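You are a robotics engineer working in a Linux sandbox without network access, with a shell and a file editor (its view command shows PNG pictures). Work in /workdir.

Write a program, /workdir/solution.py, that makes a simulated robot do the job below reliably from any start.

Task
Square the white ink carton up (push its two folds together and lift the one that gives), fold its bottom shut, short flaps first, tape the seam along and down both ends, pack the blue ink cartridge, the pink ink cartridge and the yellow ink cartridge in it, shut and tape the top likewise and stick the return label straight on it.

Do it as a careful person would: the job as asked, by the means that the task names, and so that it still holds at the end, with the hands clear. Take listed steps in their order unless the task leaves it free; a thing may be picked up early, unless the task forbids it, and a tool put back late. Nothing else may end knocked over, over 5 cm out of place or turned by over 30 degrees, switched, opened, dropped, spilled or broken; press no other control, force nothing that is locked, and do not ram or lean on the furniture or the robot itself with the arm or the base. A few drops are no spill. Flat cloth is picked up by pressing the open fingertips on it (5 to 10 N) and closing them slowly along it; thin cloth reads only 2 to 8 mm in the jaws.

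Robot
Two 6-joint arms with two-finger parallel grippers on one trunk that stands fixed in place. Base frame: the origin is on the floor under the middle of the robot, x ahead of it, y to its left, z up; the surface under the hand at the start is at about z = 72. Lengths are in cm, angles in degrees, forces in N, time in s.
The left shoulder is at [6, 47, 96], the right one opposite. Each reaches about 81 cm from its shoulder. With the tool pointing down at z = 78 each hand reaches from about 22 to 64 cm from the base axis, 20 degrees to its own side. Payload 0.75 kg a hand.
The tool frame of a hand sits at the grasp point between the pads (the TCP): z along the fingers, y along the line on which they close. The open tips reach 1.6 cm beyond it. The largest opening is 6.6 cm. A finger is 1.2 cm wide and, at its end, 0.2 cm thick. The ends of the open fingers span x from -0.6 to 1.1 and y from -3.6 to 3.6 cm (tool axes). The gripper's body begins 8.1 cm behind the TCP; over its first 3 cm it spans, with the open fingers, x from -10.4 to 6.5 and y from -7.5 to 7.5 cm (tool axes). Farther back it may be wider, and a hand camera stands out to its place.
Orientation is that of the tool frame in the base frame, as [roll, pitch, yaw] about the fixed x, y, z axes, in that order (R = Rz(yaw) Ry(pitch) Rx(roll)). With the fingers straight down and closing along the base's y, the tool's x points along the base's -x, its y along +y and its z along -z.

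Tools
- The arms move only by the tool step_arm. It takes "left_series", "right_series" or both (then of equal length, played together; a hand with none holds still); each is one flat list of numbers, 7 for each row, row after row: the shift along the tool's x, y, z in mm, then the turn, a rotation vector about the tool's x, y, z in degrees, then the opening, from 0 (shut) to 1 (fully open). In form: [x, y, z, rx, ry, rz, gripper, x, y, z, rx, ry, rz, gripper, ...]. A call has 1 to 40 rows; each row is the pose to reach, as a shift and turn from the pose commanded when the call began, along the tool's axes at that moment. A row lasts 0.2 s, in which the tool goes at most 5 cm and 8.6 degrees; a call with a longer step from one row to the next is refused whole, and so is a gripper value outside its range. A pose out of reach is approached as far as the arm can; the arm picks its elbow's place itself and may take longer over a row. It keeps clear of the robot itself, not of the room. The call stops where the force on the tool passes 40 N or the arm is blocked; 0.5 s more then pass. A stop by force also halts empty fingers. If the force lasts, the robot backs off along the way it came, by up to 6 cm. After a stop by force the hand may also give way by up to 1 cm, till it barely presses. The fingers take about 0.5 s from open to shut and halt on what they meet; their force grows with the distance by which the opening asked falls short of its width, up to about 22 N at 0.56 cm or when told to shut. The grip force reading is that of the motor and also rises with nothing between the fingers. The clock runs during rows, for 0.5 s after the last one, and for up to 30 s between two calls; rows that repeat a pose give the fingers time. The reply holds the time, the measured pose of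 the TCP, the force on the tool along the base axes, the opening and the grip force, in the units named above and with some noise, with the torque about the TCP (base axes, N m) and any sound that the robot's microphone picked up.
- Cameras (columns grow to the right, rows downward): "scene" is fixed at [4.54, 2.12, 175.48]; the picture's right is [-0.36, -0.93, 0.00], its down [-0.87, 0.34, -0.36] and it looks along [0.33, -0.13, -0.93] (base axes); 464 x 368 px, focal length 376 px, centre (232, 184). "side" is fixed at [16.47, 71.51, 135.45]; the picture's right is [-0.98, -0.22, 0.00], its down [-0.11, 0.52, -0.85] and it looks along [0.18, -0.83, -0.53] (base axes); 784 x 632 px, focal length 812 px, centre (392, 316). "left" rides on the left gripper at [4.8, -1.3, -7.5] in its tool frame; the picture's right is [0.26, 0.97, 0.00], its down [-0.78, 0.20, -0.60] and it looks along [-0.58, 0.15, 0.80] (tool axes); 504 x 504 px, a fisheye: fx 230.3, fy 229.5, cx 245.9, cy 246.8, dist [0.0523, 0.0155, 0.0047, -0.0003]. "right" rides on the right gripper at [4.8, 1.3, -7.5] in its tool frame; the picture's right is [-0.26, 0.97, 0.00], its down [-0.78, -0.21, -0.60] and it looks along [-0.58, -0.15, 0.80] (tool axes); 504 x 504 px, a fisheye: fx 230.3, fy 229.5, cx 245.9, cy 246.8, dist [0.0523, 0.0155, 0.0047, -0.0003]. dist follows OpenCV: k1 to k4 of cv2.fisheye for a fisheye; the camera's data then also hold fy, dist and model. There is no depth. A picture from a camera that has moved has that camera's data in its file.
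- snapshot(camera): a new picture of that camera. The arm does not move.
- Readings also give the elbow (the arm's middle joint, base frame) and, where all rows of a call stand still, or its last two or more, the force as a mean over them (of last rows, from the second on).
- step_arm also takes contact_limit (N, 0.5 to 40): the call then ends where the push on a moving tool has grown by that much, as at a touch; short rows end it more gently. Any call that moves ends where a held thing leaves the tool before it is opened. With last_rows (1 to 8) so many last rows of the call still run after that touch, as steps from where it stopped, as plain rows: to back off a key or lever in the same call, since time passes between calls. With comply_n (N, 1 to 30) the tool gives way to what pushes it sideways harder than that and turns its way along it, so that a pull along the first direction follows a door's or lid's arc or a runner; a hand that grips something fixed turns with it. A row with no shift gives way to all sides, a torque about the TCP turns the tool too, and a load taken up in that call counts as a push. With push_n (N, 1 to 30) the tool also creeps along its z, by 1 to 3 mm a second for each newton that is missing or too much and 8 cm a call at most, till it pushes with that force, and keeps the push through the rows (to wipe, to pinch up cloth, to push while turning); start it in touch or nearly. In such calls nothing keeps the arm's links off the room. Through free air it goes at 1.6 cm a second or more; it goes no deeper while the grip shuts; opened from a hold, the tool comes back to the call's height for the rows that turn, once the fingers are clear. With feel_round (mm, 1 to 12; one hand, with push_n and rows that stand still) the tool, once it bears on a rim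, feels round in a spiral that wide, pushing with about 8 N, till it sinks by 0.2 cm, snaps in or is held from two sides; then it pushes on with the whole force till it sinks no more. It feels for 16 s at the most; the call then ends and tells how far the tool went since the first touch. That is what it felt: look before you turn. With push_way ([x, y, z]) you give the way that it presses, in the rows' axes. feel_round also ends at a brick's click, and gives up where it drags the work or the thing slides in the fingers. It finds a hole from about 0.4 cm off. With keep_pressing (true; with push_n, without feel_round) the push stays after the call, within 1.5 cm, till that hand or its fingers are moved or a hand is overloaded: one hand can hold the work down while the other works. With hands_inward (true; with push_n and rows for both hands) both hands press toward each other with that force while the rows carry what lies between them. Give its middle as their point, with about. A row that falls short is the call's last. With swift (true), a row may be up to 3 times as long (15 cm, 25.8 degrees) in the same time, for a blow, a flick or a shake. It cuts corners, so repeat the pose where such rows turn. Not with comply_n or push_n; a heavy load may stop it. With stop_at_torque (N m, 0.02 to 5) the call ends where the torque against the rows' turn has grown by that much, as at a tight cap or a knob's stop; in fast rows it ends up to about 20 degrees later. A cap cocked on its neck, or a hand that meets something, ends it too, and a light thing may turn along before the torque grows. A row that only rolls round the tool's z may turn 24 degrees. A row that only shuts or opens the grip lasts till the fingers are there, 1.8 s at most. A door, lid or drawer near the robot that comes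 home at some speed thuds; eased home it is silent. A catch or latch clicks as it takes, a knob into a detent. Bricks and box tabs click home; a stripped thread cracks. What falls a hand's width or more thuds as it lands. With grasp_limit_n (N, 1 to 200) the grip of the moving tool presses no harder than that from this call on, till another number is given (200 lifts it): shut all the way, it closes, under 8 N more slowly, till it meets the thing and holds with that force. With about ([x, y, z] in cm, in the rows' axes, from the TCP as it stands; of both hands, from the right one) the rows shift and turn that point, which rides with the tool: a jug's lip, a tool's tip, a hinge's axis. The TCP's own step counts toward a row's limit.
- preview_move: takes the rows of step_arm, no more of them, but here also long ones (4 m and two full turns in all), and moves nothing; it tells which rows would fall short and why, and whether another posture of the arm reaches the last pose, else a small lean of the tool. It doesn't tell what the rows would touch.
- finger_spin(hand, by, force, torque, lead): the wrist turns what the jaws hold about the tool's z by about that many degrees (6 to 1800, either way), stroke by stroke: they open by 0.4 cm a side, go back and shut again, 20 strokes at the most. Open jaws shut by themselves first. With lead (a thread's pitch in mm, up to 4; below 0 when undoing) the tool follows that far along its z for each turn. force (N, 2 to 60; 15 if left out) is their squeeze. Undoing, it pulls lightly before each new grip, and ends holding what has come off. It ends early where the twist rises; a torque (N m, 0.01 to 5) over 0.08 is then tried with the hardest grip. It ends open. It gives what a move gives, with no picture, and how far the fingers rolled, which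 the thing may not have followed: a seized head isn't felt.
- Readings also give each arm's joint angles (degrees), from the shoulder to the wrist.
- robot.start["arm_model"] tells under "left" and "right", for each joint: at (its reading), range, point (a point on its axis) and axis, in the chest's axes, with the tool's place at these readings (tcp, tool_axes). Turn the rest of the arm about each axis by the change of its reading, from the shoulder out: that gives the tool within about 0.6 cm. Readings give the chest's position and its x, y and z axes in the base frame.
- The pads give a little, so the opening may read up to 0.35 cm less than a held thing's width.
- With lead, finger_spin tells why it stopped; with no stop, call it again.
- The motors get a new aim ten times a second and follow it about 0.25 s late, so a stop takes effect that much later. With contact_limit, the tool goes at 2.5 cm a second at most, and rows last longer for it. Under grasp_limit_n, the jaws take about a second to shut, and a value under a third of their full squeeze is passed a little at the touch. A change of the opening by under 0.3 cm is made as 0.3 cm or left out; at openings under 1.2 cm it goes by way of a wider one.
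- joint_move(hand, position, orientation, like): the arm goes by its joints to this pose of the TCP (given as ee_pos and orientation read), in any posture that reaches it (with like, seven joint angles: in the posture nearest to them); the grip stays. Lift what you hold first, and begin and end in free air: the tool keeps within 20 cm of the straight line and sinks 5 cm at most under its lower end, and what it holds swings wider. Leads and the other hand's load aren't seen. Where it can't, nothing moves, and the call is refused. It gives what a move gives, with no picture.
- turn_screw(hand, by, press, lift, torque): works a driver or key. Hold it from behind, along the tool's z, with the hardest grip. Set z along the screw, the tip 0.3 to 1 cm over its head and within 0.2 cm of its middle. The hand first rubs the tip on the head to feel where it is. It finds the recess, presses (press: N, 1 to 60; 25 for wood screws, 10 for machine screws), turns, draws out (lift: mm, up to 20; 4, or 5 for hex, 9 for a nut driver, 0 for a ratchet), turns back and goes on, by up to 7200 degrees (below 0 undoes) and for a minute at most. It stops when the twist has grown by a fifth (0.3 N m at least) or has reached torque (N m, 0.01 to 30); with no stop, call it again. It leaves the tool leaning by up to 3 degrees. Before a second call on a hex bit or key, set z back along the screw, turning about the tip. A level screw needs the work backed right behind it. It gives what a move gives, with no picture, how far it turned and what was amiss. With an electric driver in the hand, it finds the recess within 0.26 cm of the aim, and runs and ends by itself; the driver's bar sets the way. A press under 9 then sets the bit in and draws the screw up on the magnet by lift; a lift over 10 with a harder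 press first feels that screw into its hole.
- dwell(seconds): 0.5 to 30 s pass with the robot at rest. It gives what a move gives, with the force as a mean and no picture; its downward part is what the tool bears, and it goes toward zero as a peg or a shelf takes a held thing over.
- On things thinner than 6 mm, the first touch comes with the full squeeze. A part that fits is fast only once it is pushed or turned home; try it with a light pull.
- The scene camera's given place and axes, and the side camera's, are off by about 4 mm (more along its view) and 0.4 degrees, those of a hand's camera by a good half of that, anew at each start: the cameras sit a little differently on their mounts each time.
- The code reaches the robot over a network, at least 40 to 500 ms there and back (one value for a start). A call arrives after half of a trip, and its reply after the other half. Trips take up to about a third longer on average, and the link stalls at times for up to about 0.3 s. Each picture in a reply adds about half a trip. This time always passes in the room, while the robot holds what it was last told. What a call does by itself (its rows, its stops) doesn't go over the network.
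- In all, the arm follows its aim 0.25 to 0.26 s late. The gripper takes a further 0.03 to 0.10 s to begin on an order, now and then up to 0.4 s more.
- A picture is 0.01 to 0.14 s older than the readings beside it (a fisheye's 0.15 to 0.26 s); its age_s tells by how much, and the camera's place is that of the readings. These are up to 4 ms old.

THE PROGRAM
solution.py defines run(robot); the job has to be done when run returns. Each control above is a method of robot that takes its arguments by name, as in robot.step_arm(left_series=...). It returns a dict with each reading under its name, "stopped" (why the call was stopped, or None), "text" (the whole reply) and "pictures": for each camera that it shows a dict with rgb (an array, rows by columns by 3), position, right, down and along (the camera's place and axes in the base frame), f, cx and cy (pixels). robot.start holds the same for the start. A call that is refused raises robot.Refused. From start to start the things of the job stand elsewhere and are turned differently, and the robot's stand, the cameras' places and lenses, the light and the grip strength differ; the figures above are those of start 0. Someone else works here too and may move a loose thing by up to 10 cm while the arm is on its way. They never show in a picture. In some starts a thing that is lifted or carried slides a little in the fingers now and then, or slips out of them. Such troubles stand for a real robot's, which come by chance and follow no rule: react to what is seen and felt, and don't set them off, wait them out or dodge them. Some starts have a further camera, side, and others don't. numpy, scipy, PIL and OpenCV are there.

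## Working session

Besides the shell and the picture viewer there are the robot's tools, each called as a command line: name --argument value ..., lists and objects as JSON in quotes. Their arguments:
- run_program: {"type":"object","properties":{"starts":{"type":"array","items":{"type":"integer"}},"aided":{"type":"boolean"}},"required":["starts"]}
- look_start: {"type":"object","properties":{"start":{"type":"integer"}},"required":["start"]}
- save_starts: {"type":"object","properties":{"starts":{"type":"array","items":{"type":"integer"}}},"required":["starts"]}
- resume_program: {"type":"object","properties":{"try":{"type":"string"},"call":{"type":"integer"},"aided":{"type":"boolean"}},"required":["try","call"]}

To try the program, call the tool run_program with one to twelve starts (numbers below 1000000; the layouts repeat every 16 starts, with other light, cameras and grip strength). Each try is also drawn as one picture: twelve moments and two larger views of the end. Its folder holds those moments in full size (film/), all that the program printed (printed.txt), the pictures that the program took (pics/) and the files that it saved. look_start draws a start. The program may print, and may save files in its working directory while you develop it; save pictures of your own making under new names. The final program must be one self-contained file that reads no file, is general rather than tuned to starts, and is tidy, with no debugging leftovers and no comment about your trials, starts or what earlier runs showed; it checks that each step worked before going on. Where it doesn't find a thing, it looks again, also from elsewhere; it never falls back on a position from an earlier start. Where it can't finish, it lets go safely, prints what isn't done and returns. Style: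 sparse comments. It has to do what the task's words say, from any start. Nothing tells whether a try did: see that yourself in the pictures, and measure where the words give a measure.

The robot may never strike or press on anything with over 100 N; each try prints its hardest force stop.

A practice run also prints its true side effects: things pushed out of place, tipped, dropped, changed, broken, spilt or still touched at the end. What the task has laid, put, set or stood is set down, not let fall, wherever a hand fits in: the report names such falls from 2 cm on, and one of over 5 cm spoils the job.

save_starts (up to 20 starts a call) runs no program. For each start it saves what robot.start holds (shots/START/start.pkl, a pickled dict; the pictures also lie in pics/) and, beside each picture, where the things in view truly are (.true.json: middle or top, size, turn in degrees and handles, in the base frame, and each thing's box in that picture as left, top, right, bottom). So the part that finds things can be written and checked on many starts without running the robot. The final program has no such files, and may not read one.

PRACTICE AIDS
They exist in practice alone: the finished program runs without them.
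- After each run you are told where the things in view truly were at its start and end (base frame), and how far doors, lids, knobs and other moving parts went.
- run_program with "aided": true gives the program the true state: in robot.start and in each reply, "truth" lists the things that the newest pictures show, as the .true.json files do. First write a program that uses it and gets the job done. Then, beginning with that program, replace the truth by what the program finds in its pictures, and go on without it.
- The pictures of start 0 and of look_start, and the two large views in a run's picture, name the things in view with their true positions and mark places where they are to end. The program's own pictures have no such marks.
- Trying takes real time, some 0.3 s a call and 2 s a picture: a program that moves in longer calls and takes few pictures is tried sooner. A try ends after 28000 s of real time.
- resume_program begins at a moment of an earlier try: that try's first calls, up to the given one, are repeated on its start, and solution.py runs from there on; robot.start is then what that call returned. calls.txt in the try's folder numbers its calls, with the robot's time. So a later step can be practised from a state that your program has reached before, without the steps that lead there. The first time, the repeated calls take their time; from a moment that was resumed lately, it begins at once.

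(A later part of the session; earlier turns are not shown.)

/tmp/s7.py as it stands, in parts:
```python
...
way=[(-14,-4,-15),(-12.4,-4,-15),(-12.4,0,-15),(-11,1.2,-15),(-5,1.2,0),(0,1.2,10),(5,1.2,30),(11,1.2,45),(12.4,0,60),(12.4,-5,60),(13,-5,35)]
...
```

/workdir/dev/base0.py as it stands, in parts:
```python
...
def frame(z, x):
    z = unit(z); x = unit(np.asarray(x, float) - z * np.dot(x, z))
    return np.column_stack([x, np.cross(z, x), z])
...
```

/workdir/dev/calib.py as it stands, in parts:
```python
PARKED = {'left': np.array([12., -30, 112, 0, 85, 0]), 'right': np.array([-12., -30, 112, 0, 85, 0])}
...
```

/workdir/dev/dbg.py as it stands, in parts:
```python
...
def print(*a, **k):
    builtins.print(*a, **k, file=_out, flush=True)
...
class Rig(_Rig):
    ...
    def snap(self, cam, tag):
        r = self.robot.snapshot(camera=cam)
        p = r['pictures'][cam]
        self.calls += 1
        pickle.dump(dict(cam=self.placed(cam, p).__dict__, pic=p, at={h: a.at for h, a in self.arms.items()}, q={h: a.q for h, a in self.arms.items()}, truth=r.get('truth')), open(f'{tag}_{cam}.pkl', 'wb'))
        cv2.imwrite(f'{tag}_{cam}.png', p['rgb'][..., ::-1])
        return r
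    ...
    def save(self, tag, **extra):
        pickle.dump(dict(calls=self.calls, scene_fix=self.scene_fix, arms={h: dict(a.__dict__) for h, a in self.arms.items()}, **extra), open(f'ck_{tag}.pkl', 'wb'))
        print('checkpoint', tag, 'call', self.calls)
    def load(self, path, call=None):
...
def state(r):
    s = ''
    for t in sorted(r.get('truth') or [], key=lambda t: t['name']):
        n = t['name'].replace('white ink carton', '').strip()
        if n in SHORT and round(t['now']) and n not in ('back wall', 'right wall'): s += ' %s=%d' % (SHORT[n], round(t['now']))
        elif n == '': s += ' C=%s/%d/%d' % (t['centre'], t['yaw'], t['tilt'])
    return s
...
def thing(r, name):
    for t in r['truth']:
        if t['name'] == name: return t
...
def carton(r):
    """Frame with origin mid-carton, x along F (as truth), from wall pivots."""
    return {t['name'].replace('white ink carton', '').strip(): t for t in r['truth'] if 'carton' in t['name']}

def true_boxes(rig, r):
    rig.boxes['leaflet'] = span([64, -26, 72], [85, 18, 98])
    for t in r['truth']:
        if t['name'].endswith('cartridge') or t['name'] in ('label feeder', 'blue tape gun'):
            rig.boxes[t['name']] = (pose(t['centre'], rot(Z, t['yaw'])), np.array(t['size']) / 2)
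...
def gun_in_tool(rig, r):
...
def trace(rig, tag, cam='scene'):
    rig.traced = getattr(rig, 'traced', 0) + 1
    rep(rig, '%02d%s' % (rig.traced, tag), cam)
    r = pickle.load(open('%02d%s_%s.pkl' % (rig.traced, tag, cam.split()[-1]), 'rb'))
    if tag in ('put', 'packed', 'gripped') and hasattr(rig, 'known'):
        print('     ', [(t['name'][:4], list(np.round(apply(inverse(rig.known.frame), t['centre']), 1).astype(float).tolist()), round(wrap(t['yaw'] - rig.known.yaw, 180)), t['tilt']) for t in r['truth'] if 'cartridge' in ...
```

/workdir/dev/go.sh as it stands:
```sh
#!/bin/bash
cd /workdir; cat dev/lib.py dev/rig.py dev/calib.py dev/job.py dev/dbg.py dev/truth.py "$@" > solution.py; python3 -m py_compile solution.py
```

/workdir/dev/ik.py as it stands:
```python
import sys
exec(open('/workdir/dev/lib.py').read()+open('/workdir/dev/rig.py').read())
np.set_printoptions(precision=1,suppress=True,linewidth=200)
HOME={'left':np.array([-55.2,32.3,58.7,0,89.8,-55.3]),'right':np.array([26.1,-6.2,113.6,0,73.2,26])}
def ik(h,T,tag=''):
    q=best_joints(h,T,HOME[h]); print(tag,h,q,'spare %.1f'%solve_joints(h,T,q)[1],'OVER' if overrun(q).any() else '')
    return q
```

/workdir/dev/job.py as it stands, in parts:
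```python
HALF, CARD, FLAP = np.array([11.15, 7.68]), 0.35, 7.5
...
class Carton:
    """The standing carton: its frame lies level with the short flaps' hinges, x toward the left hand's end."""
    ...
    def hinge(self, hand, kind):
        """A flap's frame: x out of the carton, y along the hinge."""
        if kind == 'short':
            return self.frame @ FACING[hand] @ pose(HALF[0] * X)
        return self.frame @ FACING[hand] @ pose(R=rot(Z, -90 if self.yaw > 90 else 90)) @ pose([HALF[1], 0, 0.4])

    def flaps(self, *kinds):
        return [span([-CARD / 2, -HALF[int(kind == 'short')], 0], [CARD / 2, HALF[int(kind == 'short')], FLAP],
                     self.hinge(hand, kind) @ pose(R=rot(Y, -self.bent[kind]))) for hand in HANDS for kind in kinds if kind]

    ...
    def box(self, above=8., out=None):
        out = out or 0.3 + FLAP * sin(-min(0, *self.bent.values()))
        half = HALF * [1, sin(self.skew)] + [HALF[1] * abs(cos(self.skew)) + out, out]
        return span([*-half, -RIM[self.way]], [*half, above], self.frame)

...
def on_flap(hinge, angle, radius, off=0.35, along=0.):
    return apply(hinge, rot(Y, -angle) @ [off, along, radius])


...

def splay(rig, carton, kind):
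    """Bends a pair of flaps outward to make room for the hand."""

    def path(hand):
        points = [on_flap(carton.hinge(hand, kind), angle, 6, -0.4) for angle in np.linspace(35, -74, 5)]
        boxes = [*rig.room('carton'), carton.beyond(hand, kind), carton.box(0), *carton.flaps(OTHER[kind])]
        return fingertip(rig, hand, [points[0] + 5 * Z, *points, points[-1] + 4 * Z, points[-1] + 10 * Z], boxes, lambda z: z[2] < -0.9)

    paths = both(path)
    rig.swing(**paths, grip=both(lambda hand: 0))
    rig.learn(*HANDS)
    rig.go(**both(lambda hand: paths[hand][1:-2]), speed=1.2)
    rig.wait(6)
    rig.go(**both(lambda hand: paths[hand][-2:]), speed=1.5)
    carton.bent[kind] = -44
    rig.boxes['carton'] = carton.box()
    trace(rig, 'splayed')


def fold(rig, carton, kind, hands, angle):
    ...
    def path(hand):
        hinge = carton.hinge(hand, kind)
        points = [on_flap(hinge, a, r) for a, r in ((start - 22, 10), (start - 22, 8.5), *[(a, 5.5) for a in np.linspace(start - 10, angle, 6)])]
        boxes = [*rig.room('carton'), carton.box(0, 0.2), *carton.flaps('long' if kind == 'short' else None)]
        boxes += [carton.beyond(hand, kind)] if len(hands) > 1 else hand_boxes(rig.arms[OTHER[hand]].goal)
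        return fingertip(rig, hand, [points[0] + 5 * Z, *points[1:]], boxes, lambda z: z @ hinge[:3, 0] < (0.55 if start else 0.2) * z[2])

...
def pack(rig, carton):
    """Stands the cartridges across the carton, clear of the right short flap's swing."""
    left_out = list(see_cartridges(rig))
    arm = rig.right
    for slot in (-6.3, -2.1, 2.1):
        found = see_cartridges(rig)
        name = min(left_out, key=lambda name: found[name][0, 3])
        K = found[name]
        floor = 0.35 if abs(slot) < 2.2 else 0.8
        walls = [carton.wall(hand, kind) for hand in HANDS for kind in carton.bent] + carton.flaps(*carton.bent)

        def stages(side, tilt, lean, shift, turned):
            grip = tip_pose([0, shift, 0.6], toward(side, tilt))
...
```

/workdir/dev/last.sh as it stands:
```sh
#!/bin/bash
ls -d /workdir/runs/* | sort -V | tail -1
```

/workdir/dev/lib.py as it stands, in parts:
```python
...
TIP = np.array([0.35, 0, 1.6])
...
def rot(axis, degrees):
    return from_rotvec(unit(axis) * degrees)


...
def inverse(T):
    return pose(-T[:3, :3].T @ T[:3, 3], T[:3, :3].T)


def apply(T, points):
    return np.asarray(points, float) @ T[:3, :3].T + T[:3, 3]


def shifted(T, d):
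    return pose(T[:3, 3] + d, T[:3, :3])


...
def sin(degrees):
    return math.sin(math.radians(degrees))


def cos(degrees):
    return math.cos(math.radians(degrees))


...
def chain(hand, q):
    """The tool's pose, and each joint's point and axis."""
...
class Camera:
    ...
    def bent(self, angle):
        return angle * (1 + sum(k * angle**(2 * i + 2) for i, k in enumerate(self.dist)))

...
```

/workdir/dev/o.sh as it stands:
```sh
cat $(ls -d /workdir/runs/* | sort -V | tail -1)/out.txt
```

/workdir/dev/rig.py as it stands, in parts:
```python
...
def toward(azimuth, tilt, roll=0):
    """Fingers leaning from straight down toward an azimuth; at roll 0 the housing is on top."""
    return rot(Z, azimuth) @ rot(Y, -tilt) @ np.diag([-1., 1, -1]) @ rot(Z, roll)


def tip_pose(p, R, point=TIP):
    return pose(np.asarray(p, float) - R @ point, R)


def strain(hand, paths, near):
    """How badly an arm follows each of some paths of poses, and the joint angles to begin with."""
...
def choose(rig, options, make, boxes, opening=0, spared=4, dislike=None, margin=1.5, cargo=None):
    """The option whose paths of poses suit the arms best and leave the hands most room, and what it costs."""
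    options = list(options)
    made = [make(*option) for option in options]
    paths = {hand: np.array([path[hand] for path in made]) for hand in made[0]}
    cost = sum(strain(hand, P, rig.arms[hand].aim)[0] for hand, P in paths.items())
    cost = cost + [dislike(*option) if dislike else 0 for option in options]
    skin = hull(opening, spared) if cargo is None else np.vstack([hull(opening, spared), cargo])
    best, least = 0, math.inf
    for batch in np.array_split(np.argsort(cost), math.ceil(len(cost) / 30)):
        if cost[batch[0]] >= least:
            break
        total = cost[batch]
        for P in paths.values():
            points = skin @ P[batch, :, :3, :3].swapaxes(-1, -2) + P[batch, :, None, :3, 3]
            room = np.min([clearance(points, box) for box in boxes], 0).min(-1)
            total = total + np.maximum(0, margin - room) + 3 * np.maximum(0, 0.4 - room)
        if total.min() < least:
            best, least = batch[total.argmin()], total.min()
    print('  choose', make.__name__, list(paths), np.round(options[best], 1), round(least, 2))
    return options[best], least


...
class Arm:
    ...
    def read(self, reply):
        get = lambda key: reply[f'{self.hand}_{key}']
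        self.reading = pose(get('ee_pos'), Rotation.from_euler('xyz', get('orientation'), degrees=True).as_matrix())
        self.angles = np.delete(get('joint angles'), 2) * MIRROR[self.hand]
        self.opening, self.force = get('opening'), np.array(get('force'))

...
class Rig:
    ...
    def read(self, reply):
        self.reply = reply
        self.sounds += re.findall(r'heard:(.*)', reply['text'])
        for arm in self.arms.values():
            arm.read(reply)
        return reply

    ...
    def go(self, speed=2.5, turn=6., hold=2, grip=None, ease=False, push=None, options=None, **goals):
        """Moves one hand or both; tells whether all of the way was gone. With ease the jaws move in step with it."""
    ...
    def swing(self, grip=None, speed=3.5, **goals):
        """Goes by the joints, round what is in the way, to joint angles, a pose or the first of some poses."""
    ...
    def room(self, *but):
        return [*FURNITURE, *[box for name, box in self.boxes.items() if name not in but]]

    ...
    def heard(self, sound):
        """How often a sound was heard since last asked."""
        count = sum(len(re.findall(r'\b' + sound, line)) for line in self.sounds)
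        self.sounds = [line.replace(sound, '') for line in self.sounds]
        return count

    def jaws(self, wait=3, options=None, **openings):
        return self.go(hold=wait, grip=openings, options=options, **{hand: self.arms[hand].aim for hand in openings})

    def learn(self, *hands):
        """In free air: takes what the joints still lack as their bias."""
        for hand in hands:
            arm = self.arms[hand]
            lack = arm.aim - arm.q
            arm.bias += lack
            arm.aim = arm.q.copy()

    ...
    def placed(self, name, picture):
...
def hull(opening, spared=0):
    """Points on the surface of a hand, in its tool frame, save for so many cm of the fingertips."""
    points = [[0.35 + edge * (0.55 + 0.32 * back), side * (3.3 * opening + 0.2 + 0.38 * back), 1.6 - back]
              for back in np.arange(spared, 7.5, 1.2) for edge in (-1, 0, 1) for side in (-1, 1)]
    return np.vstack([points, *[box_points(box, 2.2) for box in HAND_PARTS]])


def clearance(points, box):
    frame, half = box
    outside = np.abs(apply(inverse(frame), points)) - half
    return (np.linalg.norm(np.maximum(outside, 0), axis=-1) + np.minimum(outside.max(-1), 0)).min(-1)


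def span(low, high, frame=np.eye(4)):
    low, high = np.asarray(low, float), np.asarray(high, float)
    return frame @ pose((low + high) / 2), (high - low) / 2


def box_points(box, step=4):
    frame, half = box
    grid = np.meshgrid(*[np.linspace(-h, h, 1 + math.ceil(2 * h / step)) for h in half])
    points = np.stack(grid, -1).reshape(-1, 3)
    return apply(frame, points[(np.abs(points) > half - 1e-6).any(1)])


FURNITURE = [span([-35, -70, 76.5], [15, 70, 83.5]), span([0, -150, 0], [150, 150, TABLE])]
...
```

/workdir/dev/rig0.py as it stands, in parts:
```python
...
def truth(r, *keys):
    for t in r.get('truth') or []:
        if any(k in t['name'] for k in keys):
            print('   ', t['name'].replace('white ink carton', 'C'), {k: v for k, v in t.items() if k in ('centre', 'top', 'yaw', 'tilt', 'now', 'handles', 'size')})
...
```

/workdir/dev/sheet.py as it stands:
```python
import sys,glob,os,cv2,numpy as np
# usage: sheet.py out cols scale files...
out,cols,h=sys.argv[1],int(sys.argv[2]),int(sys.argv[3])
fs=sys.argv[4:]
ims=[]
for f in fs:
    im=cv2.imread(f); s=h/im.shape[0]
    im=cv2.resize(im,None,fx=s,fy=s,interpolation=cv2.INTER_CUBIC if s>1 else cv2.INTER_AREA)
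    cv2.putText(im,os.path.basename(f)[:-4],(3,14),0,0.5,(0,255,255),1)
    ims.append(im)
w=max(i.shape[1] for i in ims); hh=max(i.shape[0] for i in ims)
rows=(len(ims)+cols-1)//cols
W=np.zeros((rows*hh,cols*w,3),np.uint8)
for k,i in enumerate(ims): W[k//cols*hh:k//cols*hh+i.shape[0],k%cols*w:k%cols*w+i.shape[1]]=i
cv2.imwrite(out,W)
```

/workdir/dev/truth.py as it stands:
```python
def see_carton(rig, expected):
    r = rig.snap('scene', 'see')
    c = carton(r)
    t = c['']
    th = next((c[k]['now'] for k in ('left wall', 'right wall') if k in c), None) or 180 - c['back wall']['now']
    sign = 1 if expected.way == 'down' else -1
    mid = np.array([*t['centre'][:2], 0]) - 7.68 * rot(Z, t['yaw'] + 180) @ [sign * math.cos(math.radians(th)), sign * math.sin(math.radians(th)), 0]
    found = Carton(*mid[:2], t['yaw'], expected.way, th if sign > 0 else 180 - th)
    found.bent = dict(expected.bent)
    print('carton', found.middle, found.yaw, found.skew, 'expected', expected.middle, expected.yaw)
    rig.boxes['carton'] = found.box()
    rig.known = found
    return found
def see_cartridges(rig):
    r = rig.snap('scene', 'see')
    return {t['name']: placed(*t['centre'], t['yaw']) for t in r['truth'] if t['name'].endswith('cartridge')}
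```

```bash
cd /workdir; python3 - <<'EOF'
s=open('dev/rig.py').read()
s=s.replace('''            room = np.min([clearance(points, box) for box in boxes], 0).min(-1)
            total = total + np.maximum(0, margin - room) + 3 * np.maximum(0, 0.4 - room)
''','''            room = np.array([clearance(points, box).min(-1) for box in boxes])
            total = total + np.maximum(0, margin - room).max(0) + 3 * np.maximum(0, 0.4 - room).sum(0)
''')
open('dev/rig.py','w').write(s)
s=open('dev/job.py').read()
s=s.replace("np.linspace(35, -74, 5)","np.linspace(35, -angle, 5)").replace("for angle in np.linspace(35, -angle, 5)","for a in np.linspace(35, -angle, 5)").replace("on_flap(carton.hinge(hand, kind), angle, 6, -0.4)","on_flap(carton.hinge(hand, kind), a, 6, -0.4)")
s=s.replace("def splay(rig, carton, kind):","def splay(rig, carton, kind, angle):").replace("carton.bent[kind] = -44","carton.bent[kind] = -0.55 * angle")
s=s.replace("for slot in (-6.3, -2.1, 2.1):","for slot in (-6, -2, 2):")
s=s.replace("points = [on_flap(hinge, a, r) for a, r in ((start - 22, 10)","along = -3.2 * (kind == 'short' and hand == 'right')\n        points = [on_flap(hinge, a, r, along=along) for a, r in ((start - 22, 10)")
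s+='''

GUN_GRIP = pose([-18.6, 3.4, -0.9], np.diag([1., -1, -1]))
GUN_BODY = span([-16, -1.2, -2.9], [1.2, 11.5, 2.9])
ROLLER = 1.35


def gun_path(gun, yaw, tilt):
    """From lying to hanging: the head stays down while the handle, rising, tips in the jaws."""
    grip = gun @ GUN_GRIP @ pose(R=rot(Y, -tilt) @ rot(Z, yaw))
    rise = lambda angle: shifted(grip, 18.6 * (sin(angle) * Z + (1 - cos(angle)) * gun[:3, 0]))
    return [rise(angle) for angle in np.linspace(0, 42 - tilt, 3)] + [shifted(rise(42 - tilt), 9 * Z)]


def choose_gun_grip(rig, gun):
    def stages(yaw, tilt):
        return {'right': gun_path(gun, yaw, tilt)}

    option, _ = choose(rig, itertools.product(range(-10, 11, 2), (0, 10, 20, 30)), stages, rig.room('gun'), 0.7,
                       dislike=lambda yaw, tilt: abs(yaw) / 10 - tilt / 100)
    return gun_path(gun, *option)


def take_gun(rig):
    arm = rig.right
    gun = see_gun(rig)
    path = choose_gun_grip(rig, gun)
    rig.swing(right=[path[0] @ pose(-9 * Z), *path], left=PARKED['left'], grip={'right': 0.8})
    rig.learn('right')
    rig.go(right=path[0], speed=1.2)
    rig.jaws(right=0)
    del rig.boxes['gun']
    arm.load, arm.load_at = 5, np.array([5, -1.5, 4])
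    rig.go(right=path[1:], speed=1.2)
    hold = see_held_gun(rig)
    print('hold', hold, arm.opening)
    arm.load_at, arm.cargo = apply(hold, [-12, 5, 0]), apply(hold, box_points(GUN_BODY, 3))
    return gun


def return_gun(rig, gun):
    arm = rig.right
    path = choose_gun_grip(rig, gun)[::-1]
    rig.swing(right=path)
    rig.go(right=path[1:], speed=1)
    arm.load, arm.cargo, arm.point = 0, np.zeros((0, 3)), TIP
    rig.jaws(right=0.8)
    rig.go(right=path[-1] @ pose(-11 * Z), speed=2, hold=1)
    see_gun(rig)


class Seam:
    """Leads the gun's roller: x along the seam from the right end, z above the shut flaps."""

    def __init__(self, rig, carton):
        self.rig, self.frame = rig, shifted(carton.frame, 0.72 * Z)
        self.refit()

    def refit(self):
        self.hold = see_held_gun(self.rig)
        self.rig.right.point = self.hold[:3, 3]

    def pose(self, x, z, lean):
        gun = pose([x, 0, z], rot(Y, lean) @ np.column_stack([-Z, -X, Y]))
        return self.frame @ gun @ inverse(self.hold)

    def roll(self, *way, press=(0, 0), speed=0.6):
        self.rig.go(right=[self.pose(*place) for place in way], push={'right': self.frame[:3, :3] @ [press[0], 0, press[1]]}, speed=speed, hold=1)
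        G = inverse(self.frame) @ self.rig.right.at @ true_hold(self.rig)
        print('  roll', way[-1], press, 'true', G[:3, 3], 'lean %.0f side %.0f' % (math.degrees(math.atan2(-G[0, 0], -G[2, 0])), math.degrees(math.asin(G[1, 0]))), self.rig.sounds, state(self.rig.seen))
        return self.rig.heard('rip')


def tape(rig, carton):
    seam = Seam(rig, carton)
    end = HALF[0] + CARD / 2 + ROLLER
    middle = lambda z: seam.frame @ tip_pose([5, 0, z], toward(180, 40))
    side = lambda z: seam.frame @ tip_pose([4, -5.6, z], toward(123, 40, -90))
    rig.swing(left=[middle(9), middle(0), side(0)], grip={'left': 1})
    rig.learn('left')
    rig.go(left=middle(0), speed=1, hold=1)
    rig.go(left=middle(0), push={'left': -14 * Z}, hold=1)
    rig.boxes['carton'] = carton.box(1)
    rig.swing(right=[seam.pose(*place) for place in ((-end - 3.5, 3, -15), (-end, -4, -15), (0, ROLLER, 15), (end, 0, 60), (end, -6, 65))], speed=2.5)
    seam.roll((-end - 2.5, -3.5, -15), speed=1)
    rig.learn('right')
    seam.refit()
    seam.roll((-end, -3.5, -15))
    for force in range(6, 18, 2):
        if seam.roll((-end, -3.5, -15), press=(force, 0)):
            break
    seam.roll((-end, -0.3, -15), press=(force + 2, 0), speed=0.5)
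    seam.roll((-end, 0.6, -12), (0.6 - end, 1.5, -8), (2 - end, 1.5, -5), speed=0.5)
    seam.refit()
    seam.roll((2 - end, ROLLER, -5), press=(0, -8))
    seam.roll((-3, ROLLER, 5), press=(0, -8))
    seam.refit()
    rig.go(left=middle(4), push={'left': 0 * Z}, hold=0)
    rig.go(left=[side(3), side(0)], grip={'left': 0}, ease=True, speed=1.5, hold=1)
    rig.go(left=side(0), push={'left': -14 * Z}, hold=1)
    seam.roll((4, ROLLER, 25), press=(0, -8))
    seam.refit()
    seam.roll((end - 2, ROLLER, 45), press=(0, -8))
    seam.refit()
    seam.roll((end - 0.8, 1.4, 50), (end + 0.4, 0.6, 58), (end + 0.6, -1.8, 65), speed=0.5)
    seam.roll((end, -1.8, 65), press=(-7, 0))
    seam.roll((end, -5.5, 65), press=(-7, 0), speed=0.5)
    trace(rig, 'leg', 'side scene')
    for lean in (45, 34, 26):
        seam.roll((end, -5.5, lean), press=(-4, 0), speed=1)
        if rig.heard('snap'):
            break
    seam.roll((end + 3, -5, 40), (end + 3.5, 6, 40), speed=1.5)
    rig.go(left=side(9), push={'left': 0 * Z}, hold=1)
    trace(rig, 'taped', 'side scene')
'''
open('dev/job.py','w').write(s)
s=open('dev/truth.py').read()
s+='''def true_hold(rig):
    for cam in ('scene', 'right'):
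        rig.seen = rig.snap(cam, 'held%03d' % rig.calls if cam == 'right' else 'held')
        if thing(rig.seen, 'blue tape gun'): return gun_in_tool(rig, rig.seen)
def see_held_gun(rig):
    rig.snap('right', 'fish%03d' % rig.calls)
    return true_hold(rig)
def see_gun(rig):
    t = thing(rig.snap('scene', 'see'), 'blue tape gun')
    rig.boxes.pop('blue tape gun', None)
    rig.boxes['gun'] = (placed(*t['centre'], t['yaw']), np.array(t['size']) / 2)
    print('gun', t['centre'], t['yaw'], t['tilt'])
    return placed(*t['centre'], t['yaw']) @ pose([13.75, -5.1, 0])
'''
open('dev/truth.py','w').write(s)
EOF
cat > dev/e39.py <<'EOF'
def run(robot):
    rig = Rig(robot)
    rig.load('058_start11/ck_shut.pkl')
    true_boxes(rig, rig.snap('scene', 's0'))
    for k in [k for k in rig.boxes if 'cartridge' in k]: del rig.boxes[k]
    c = see_carton(rig, Carton(40, -4, 146, 'up'))
    gun = take_gun(rig)
    rig.save('gun')
    tape(rig, c)
    rig.save('taped')
    return_gun(rig, gun)
    rig.swing(**PARKED)
    trace(rig, 'end', 'side scene')
    rig.save('back')
EOF
dev/go.sh dev/e39.py
```

```text
(no output)
```

resume_program --try "058_start11" --call 448 --aided true

```text
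start 11: the program crashed; ended at 885 s after 3 calls; force stops 0; side effects: none; picture: runs/059_start11/film.png
truly, at the start (base frame, cm): blue ink cartridge middle [34.3, -34.0, 74.6], turned 3.0 degrees; white ink carton inside top [43.3, 0.0, 79.8], turned -90.0 degrees; pink ink cartridge middle [56.4, -33.7, 74.6], turned -82.0 degrees; yellow ink cartridge middle [47.7, -34.0, 74.6], turned 2.0 degrees; return label middle [55.3, 25.5, 79.5], turned -90.0 degrees; white ink carton left bottom flap middle [39.3, 3.5, 72.8], turned to 0.0 degrees (shut 90.0, open 0.0); white ink carton front bottom flap middle [38.9, 0.0, 72.2], turned to 0.0 degrees (shut 90.0, open 0.0); white ink carton left wall middle [47.8, 3.5, 72.8], turned to 2.0 degrees (shut 90.0, open 0.0); white ink carton right bottom flap middle [39.3, -18.5, 72.4], turned to -0.0 degrees (shut 90.0, open 0.0); white ink carton back bottom flap middle [38.9, -15.0, 73.1], turned to 0.0 degrees (shut 90.0, open 0.0); white ink carton left top flap middle [56.3, 3.5, 72.8], turned to 0.0 degrees (shut 90.0, open 0.0); white ink carton right wall middle [47.8, -18.5, 72.4], turned to 2.0 degrees (shut 90.0, open 0.0); white ink carton back wall middle [47.8, -15.0, 73.1], turned to 178.0 degrees (shut 90.0, open 0.0); white ink carton front top flap middle [56.7, 0.0, 72.2], turned to 0.0 degrees (shut 90.0, open 0.0); blue tape gun middle [51.2, -47.3, 74.9], turned -2.0 degrees; label feeder middle [57.9, 25.5, 75.7], turned -90.0 degrees
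truly, at the end (base frame, cm): white ink carton middle [42.6, 0.8, 77.2], turned -34.0 degrees; blue ink cartridge middle [43.7, -8.9, 75.3], turned -30.0 degrees; white ink carton inside top [38.3, -5.5, 72.8], turned -34.0 degrees; pink ink cartridge middle [36.9, -3.8, 75.1], turned -32.0 degrees; yellow ink cartridge middle [39.9, -6.2, 74.9], turned -32.0 degrees; return label middle [55.3, 25.5, 79.5], turned -90.0 degrees; white ink carton back top flap middle [36.1, -9.8, 84.7], turned to 51.0 degrees (shut 90.0, open 0.0); white ink carton front top flap middle [40.9, -1.7, 84.7], turned to 52.1 degrees (shut 90.0, open 0.0); white ink carton right top flap middle [44.5, -10.0, 82.0], turned to 88.7 degrees (shut 90.0, open 0.0); white ink carton left top flap middle [32.5, -1.4, 81.7], turned to 93.3 degrees (shut 90.0, open 0.0); white ink carton back wall middle [34.5, -12.2, 77.2], turned to 92.6 degrees (shut 90.0, open 0.0); white ink carton right wall middle [47.8, -12.0, 77.2], turned to 87.4 degrees (shut 90.0, open 0.0); white ink carton left wall middle [29.3, 0.6, 77.2], turned to 87.4 degrees (shut 90.0, open 0.0); white ink carton back bottom flap middle [36.6, -9.1, 72.2], turned to 90.0 degrees (shut 90.0, open 0.0); white ink carton front bottom flap middle [40.4, -2.3, 72.2], turned to 90.0 degrees (shut 90.0, open 0.0); white ink carton right bottom flap middle [44.5, -10.0, 72.5], turned to 89.7 degrees (shut 90.0, open 0.0)
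truly, parts that move: white ink carton left bottom flap turns from 90 (shut) to 0 (open) degrees: 0 at the start, 0 to 89.9 on the way, 89.7 at the end; white ink carton front bottom flap turns from 90 (shut) to 0 (open) degrees: 0 at the start, 0 to 90.1 on the way, 90 at the end; white ink carton left wall turns from 90 (shut) to 0 (open) degrees: 2 at the start, 2 to 87.4 on the way, 87.4 at the end; white ink carton right bottom flap turns from 90 (shut) to 0 (open) degrees: -0 at the start, -0 to 89.9 on the way, 89.7 at the end; white ink carton back bottom flap turns from 90 (shut) to 0 (open) degrees: 0 at the start, 0 to 90.2 on the way, 90 at the end; white ink carton left top flap turns from 90 (shut) to 0 (open) degrees: 0 at the start, -67.7 to 155.1 on the way, 93.3 at the end; white ink carton right wall turns from 90 (shut) to 0 (open) degrees: 2 at the start, 2 to 87.4 on the way, 87.4 at the end; white ink carton back wall turns from 90 (shut) to 0 (open) degrees: 178 at the start, 92.6 to 178 on the way, 92.6 at the end
Traceback (most recent call last):
  File "solution.py", line 1155, in run
    gun = take_gun(rig)
  File "solution.py", line 876, in take_gun
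    gun = see_gun(rig)
  File "solution.py", line 1146, in see_gun
    rig.boxes['gun'] = (placed(*t['centre'], t['yaw']), np.array(t['size']) / 2)
                                ~^^^^^^^^^^
TypeError: 'NoneType' object is not subscriptable
```

```bash
cd /workdir; dev/o.sh | cut -c1-230; tail -5 $(dev/last.sh)/printed.txt
```

```text
carton [38.02 -5.37] 146.0 92.6 expected [40 -4] 146.0
    gun = see_gun(rig)
  File "solution.py", line 1146, in see_gun
    rig.boxes['gun'] = (placed(*t['centre'], t['yaw']), np.array(t['size']) / 2)
                                ~^^^^^^^^^^
TypeError: 'NoneType' object is not subscriptable
```

```bash
cd /workdir; sed -i 's/\[sign \* math.cos(math.radians(th)), sign/[math.cos(math.radians(th)), sign/' dev/truth.py; python3 - <<'EOF'
s=open('dev/job.py').read()
s=s.replace("""    arm = rig.right
    gun = see_gun(rig)
""","""    arm = rig.right
    rig.swing(**PARKED)
    gun = see_gun(rig)
""").replace("left=PARKED['left'], grip={'right': 0.8})\n    rig.learn('right')\n    rig.go(right=path[0]","grip={'right': 0.8})\n    rig.learn('right')\n    rig.go(right=path[0]").replace("""speed=2, hold=1)
    see_gun(rig)""","""speed=2, hold=1)
    rig.boxes['gun'] = span([-29.2, -1.2, -2.9], [1.5, 11.5, 2.9], gun)
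    rig.swing(**PARKED)
    see_gun(rig)""")
open('dev/job.py','w').write(s)
s=open('dev/calib.py').read()
print(s[:300])
EOF
dev/go.sh dev/e39.py; python3 - <<'EOF'
for f in ('lib','rig','calib'): exec(open('/workdir/dev/%s.py'%f).read())
for q in (PARKED['right'], [-35,-30,112,0,85,0], [-50,-40,125,0,85,0]): print(chain('right',np.array(q,float))[0][:3,3], chain('right',np.array(q,float))[1][2:4])
EOF
```

```text
PARKED = {'left': np.array([12., -30, 112, 0, 85, 0]), 'right': np.array([-12., -30, 112, 0, 85, 0])}
SURVEY = [(-7, -15, 128, 0, 55, -100), (0, -5, 125, 45, 55, -90), (15, 5, 118, 55, 50, -20), (28, 2, 118, 30, 35, 40),
          (36, 22, 71, 0, 92, 115), (42, 8, 100, 0, 55, 10), (48, 4, 118, -50
[ 29.82510373 -52.06418213 109.68018143] [[ -3.62785195 -44.95353689 124.96315859]
 [ 25.43099811 -51.13018615 129.13835162]]
[ 25.95239002 -60.9708139  109.68018143] [[ -2.06286761 -41.35431932 124.96315859]
 [ 22.27253578 -58.39415222 129.13835162]]
[ 17.97563961 -61.27201153 105.76199532] [[ -3.46363803 -35.72167538 122.81393386]
 [ 15.74661024 -58.61555777 125.42860614]]
```

resume_program --try "058_start11" --call 448 --aided true

```text
start 11: the program ran to its end; ended at 1027 s after 73 calls; force stops 0; side effects: none; picture: runs/060_start11/film.png
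truly, at the start (base frame, cm): blue ink cartridge middle [34.3, -34.0, 74.6], turned 3.0 degrees; white ink carton inside top [43.3, 0.0, 79.8], turned -90.0 degrees; pink ink cartridge middle [56.4, -33.7, 74.6], turned -82.0 degrees; yellow ink cartridge middle [47.7, -34.0, 74.6], turned 2.0 degrees; return label middle [55.3, 25.5, 79.5], turned -90.0 degrees; white ink carton left bottom flap middle [39.3, 3.5, 72.8], turned to 0.0 degrees (shut 90.0, open 0.0); white ink carton front bottom flap middle [38.9, 0.0, 72.2], turned to 0.0 degrees (shut 90.0, open 0.0); white ink carton left wall middle [47.8, 3.5, 72.8], turned to 2.0 degrees (shut 90.0, open 0.0); white ink carton right bottom flap middle [39.3, -18.5, 72.4], turned to -0.0 degrees (shut 90.0, open 0.0); white ink carton back bottom flap middle [38.9, -15.0, 73.1], turned to 0.0 degrees (shut 90.0, open 0.0); white ink carton left top flap middle [56.3, 3.5, 72.8], turned to 0.0 degrees (shut 90.0, open 0.0); white ink carton right wall middle [47.8, -18.5, 72.4], turned to 2.0 degrees (shut 90.0, open 0.0); white ink carton back wall middle [47.8, -15.0, 73.1], turned to 178.0 degrees (shut 90.0, open 0.0); white ink carton front top flap middle [56.7, 0.0, 72.2], turned to 0.0 degrees (shut 90.0, open 0.0); blue tape gun middle [51.2, -47.3, 74.9], turned -2.0 degrees; label feeder middle [57.9, 25.5, 75.7], turned -90.0 degrees
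truly, at the end (base frame, cm): white ink carton middle [42.2, 1.3, 77.2], turned -35.0 degrees; white ink carton inside top [37.8, -5.0, 72.8], turned -35.0 degrees; return label middle [55.3, 25.5, 79.5], turned -90.0 degrees; blue tape gun middle [53.1, -45.8, 74.9], turned -14.0 degrees
truly, parts that move: white ink carton left bottom flap turns from 90 (shut) to 0 (open) degrees: 0 at the start, 0 to 89.7 on the way, 89.7 at the end; white ink carton front bottom flap turns from 90 (shut) to 0 (open) degrees: 0 at the start, 0 to 90 on the way, 90 at the end; white ink carton left wall turns from 90 (shut) to 0 (open) degrees: 2 at the start, 2 to 87.4 on the way, 87.4 at the end; white ink carton right bottom flap turns from 90 (shut) to 0 (open) degrees: -0 at the start, -0 to 89.7 on the way, 89.7 at the end; white ink carton back bottom flap turns from 90 (shut) to 0 (open) degrees: 0 at the start, 0 to 0 on the way, 0 at the end; white ink carton left top flap turns from 90 (shut) to 0 (open) degrees: 0 at the start, 0 to 93.3 on the way, 93.3 at the end; white ink carton right wall turns from 90 (shut) to 0 (open) degrees: 2 at the start, 2 to 87.4 on the way, 87.4 at the end; white ink carton back wall turns from 90 (shut) to 0 (open) degrees: 178 at the start, 92.6 to 178 on the way, 92.6 at the end
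```

```bash
cd /workdir; dev/o.sh | cut -c1-230; tail -5 $(dev/last.sh)/printed.txt
```

```text
carton [38.6  -5.76] 146.0 92.6 expected [40 -4] 146.0
gun [52.1, -45.3, 74.9] -6.0 0
  choose stages ['right'] [ 8 10] 1.72
hold [[ 0.71 -0.    0.7  14.87]
 [-0.   -1.    0.    2.91]
 [ 0.7  -0.   -0.71 12.63]
 [ 0.    0.    0.    1.  ]] 2.16
checkpoint gun call 458
  roll (np.float64(-15.175), -3.5, -15) (0, 0) true [-14.76  -0.39  -3.03] lean -14 side -1 []  C=[42.6, 0.9, 77.2]/-35/90 bt=87 ft=88 lb=90 lt=93 LW=87 rb=90 rt=90
  roll (np.float64(-12.675), -3.5, -15) (0, 0) true [-12.6   -0.06  -3.84] lean -15 side 0 []  C=[42.6, 0.9, 77.2]/-35/90 bt=87 ft=88 lb=90 lt=93 LW=87 rt=90
  roll (np.float64(-12.675), -3.5, -15) (6, 0) true [-12.37   0.14  -3.79] lean -15 side 0 []  C=[42.6, 0.9, 77.2]/-35/90 bt=87 ft=88 lb=90 lt=93 LW=87 rt=90
  !! 473 ['heard: rip']
  roll (np.float64(-12.675), -3.5, -15) (8, 0) true [-12.53   0.12  -4.03] lean -13 side 1 [' rip']  C=[42.5, 0.9, 77.2]/-35/90 bt=88 ft=89 lb=90 lt=93 LW=87 rt=90
  !! 475 ['heard: rip']
  roll (np.float64(-12.675), -0.3, -15) (10, 0) true [-12.31  -0.09  -1.3 ] lean -12 side 1 [' ', ' rip']  C=[42.5, 0.9, 77.2]/-35/90 bt=89 ft=90 lb=90 lt=93 LW=87 rt=90
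  roll (np.float64(-10.675), 1.5, -5) (0, 0) true [-12.23   0.1    0.8 ] lean -0 side 0 [' ', ' ']  C=[42.5, 0.9, 77.2]/-35/90 bt=89 ft=90 lb=90 lt=93 LW=87 rt=90
  !! 481 ['heard: rip']
  roll (np.float64(-10.675), 1.35, -5) (0, -8) true [-12.11   0.51   0.29] lean -3 side 0 [' ', ' ', ' rip']  C=[42.5, 0.9, 77.2]/-35/90 bt=90 ft=90 lb=90 lt=93 LW=87 rt=90
  !! 483 ['heard: rip, snap']
  roll (-3, 1.35, 5) (0, -8) true [-0.62  3.24  1.49] lean -3 side 9 [' ', ' ', ' ', ' rip, snap']  C=[42.5, 0.9, 77.2]/-35/90 bt=90 ft=90 lb=90 lt=93 LW=87 rt=90
  roll (4, 1.35, 25) (0, -8) true [4.07 6.24 1.53] lean 27 side 19 [' ', ' ', ' ', ' , snap']  C=[42.4, 1.1, 77.2]/-35/90 bt=90 ft=90 lb=90 lt=93 LW=87 rt=90
  roll (np.float64(10.675), 1.35, 45) (0, -8) true [10.18  4.47  1.39] lean 49 side 14 [' ', ' ', ' ', ' , snap']  C=[42.4, 1.1, 77.2]/-35/90 bt=90 ft=90 lb=90 lt=93 LW=87 rt=90
  roll (np.float64(13.275), -1.8, 65) (0, 0) true [13.55 -0.76 -2.48] lean 63 side -2 [' ', ' ', ' ', ' , snap']  C=[42.4, 1.1, 77.2]/-35/90 bt=90 ft=90 lb=90 lt=93 LW=87 rt=90
  !! 500 ['heard: rip']
  roll (np.float64(12.675), -1.8, 65) (-7, 0) true [13.55 -0.36 -3.01] lean 61 side -1 [' ', ' ', ' ', ' , snap', ' rip']  C=[42.4, 1.1, 77.2]/-35/90 bt=90 ft=90 lb=90 lt=93 LW=87 rt=90
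  !! near right platform -2.2
  !! 502 ["right hand out of reach, approached as far as the arm can: row 5 (row 5: the arm would meet the robot's body; short by 0.5 cm and 0.0 degrees)", 'heard: rip']
  roll (np.float64(12.675), -5.5, 65) (-7, 0) true [13.61 -0.45 -4.61] lean 61 side -1 [' ', ' ', ' ', ' , snap', ' ', ' rip']  C=[42.4, 1.1, 77.2]/-35/90 bt=90 ft=90 lb=90 lt=93 LW=87 rt=90
01leg l 38.9,1.5,82.5 lag -0.5,-0.3,0.2 F 2,-2,10 | r 16.8,12.4,90.2 lag -0.1,-0.1,-0.7 F -5,-2,2 |  C=[42.4, 1.1, 77.2]/-35/90 bt=90 ft=90 lt=93 LW=87 rt=90
  !! near right platform -1.0
  !! 506 ['heard: snap, rip']
  roll (np.float64(12.675), -5.5, 45) (-4, 0) true [13.56 -0.39 -6.3 ] lean 41 side -1 [' ', ' ', ' ', ' , snap', ' ', ' ', ' snap, rip']  C=[42.4, 1.1, 77.2]/-35/90 bt=90 ft=90 lt=93 LW=87 rt=90
  !! 508 ['heard: snap']
  roll (np.float64(16.175), 6, 40) (0, 0) true [17.73 -0.18  5.17] lean 35 side -0 [' ', ' ', ' ', ' , ', ' ', ' ', ' , ', ' snap']  C=[42.4, 1.1, 77.2]/-35/90 bt=90 ft=90 lt=93 LW=87 rt=90
02taped l 38.7,1.3,91.9 lag -0.3,-0.2,-0.3 F 2,-1,1 | r 18.8,11.0,105.2 lag 0.1,-0.2,0.0 F 0,3,-6 |  C=[42.2, 1.3, 77.2]/-35/90 bt=90 ft=90 lt=93 LW=87 rt=90
checkpoint taped call 512
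  choose stages ['right'] [ 8 10] 1.92
  !! no route right 0.20615544206071257
gun [53.1, -45.8, 74.9] -14.0 0
03end l 29.9,52.2,107.9 lag -0.0,-0.2,0.1 F -0,1,0 | r 29.6,-52.2,108.2 lag 0.2,0.1,-0.2 F 2,0,1 |  C=[42.2, 1.3, 77.2]/-35/90
checkpoint back call 521
```

```bash
cd /workdir; D=$(dev/last.sh); ls $D | grep fish.*png | tr '\n' ' '; python3 dev/sheet.py v/s.png 3 480 $D/01leg_side.png $D/03end_side.png $(ls $D/fish*png | sed -n '1p;3p;4p;6p'); cat > /tmp/s11.py <<'EOF'
for f in ('lib','rig','calib','job'): exec(open('/workdir/dev/%s.py'%f).read())
np.set_printoptions(precision=1, suppress=True, linewidth=220)
def P(frame, hold, x, z, lean):
    return frame @ pose([x, 0, z], rot(Y, lean) @ np.column_stack([-Z, -X, Y])) @ inverse(hold)
for cx,cy in ((39,-6),(41,-6),(43,-6),(41,-9),(43,-9),(41,-3)):
  for yaw in (135,141,147,153):
    row=[]
    for top in (90.1,82.7):
      for d in (38,46):
        R=np.array([[cos(d),0,sin(d)],[0,-1,0],[sin(d),0,-cos(d)]])
        hold=pose(R@[18.6,-3.4,0],R)
        f=placed(cx,cy,top,yaw)
        path=np.array([P(f,hold,*p) for p in ((-16,3,-15),(-15,-4,-15),(-12.7,2,-10),(-3,1.35,5),(4,1.35,25),(11,1.35,45),(13.2,0,55),(13,-5.5,58),(13,-5.5,30),(16,6,40))])
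        c=strain('right',path,np.zeros(6))[0]
        cl=min(clearance(apply(T,hull(.33)),FURNITURE[0]) for T in path)
        row.append('%4.1f/%4.1f'%(c,cl))
    print(cx,cy,yaw,*row)
EOF
python3 /tmp/s11.py
```

```text
fish456_right.png fish458_right.png fish466_right.png fish478_right.png fish484_right.png fish491_right.png fish495_right.png 39 -6 135  1.9/ 9.0 11.0/ 9.5  1.4/ 1.6  2.6/ 2.1
39 -6 141  0.4/ 9.0  0.8/ 9.5  1.0/ 1.6  0.7/ 2.1
39 -6 147  0.3/ 9.0  0.5/ 9.5  0.7/ 1.6  0.4/ 2.1
39 -6 153  0.5/ 9.0  6.9/ 9.5  0.4/ 1.6  0.5/ 2.1
41 -6 135  1.8/ 9.0 11.0/ 9.5  1.3/ 1.6  2.4/ 2.1
41 -6 141  0.4/ 9.0  0.8/ 9.5  0.9/ 1.6  0.7/ 2.1
41 -6 147  0.4/ 9.0  2.7/ 9.5  0.5/ 1.6  0.5/ 2.1
41 -6 153  4.2/ 9.0 12.2/ 9.5  0.8/ 1.6  2.2/ 2.1
43 -6 135  1.9/ 9.0 11.2/ 9.5  1.3/ 1.6  2.5/ 2.1
43 -6 141  0.3/ 9.0  0.8/ 9.5  0.8/ 1.6  0.7/ 2.1
43 -6 147  0.6/ 9.0  8.9/ 9.5  0.4/ 1.6  0.7/ 2.1
43 -6 153 10.3/ 9.0 17.8/ 9.5  1.3/ 1.6  8.9/ 2.1
41 -9 135  0.5/ 9.0  1.9/ 9.5  1.1/ 1.6  0.8/ 2.1
41 -9 141  0.3/ 9.0  0.3/ 9.5  0.8/ 1.6  0.5/ 2.1
41 -9 147  0.4/ 9.0  0.6/ 9.5  0.4/ 1.6  0.3/ 2.1
41 -9 153  1.8/ 9.0 10.0/ 9.5  0.8/ 1.6  0.7/ 2.1
43 -9 135  0.5/ 9.0  2.1/ 9.5  1.1/ 1.6  0.8/ 2.1
43 -9 141  0.2/ 9.0  0.5/ 9.5  0.7/ 1.6  0.5/ 2.1
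43 -9 147  0.5/ 9.0  7.0/ 9.5  0.4/ 1.6  0.5/ 2.1
43 -9 153  8.3/ 9.0 15.5/ 9.5  1.3/ 1.6  6.7/ 2.1
41 -3 135 11.3/ 9.0 22.8/ 9.5  4.3/ 1.6 16.7/ 2.1
41 -3 141  0.8/ 9.0  9.1/ 9.5  1.1/ 1.6  1.2/ 2.1
41 -3 147  0.5/ 9.0  5.8/ 9.5  0.7/ 1.6  0.8/ 2.1
41 -3 153  7.4/ 9.0 14.8/ 9.5  0.8/ 1.6  5.6/ 2.1
```

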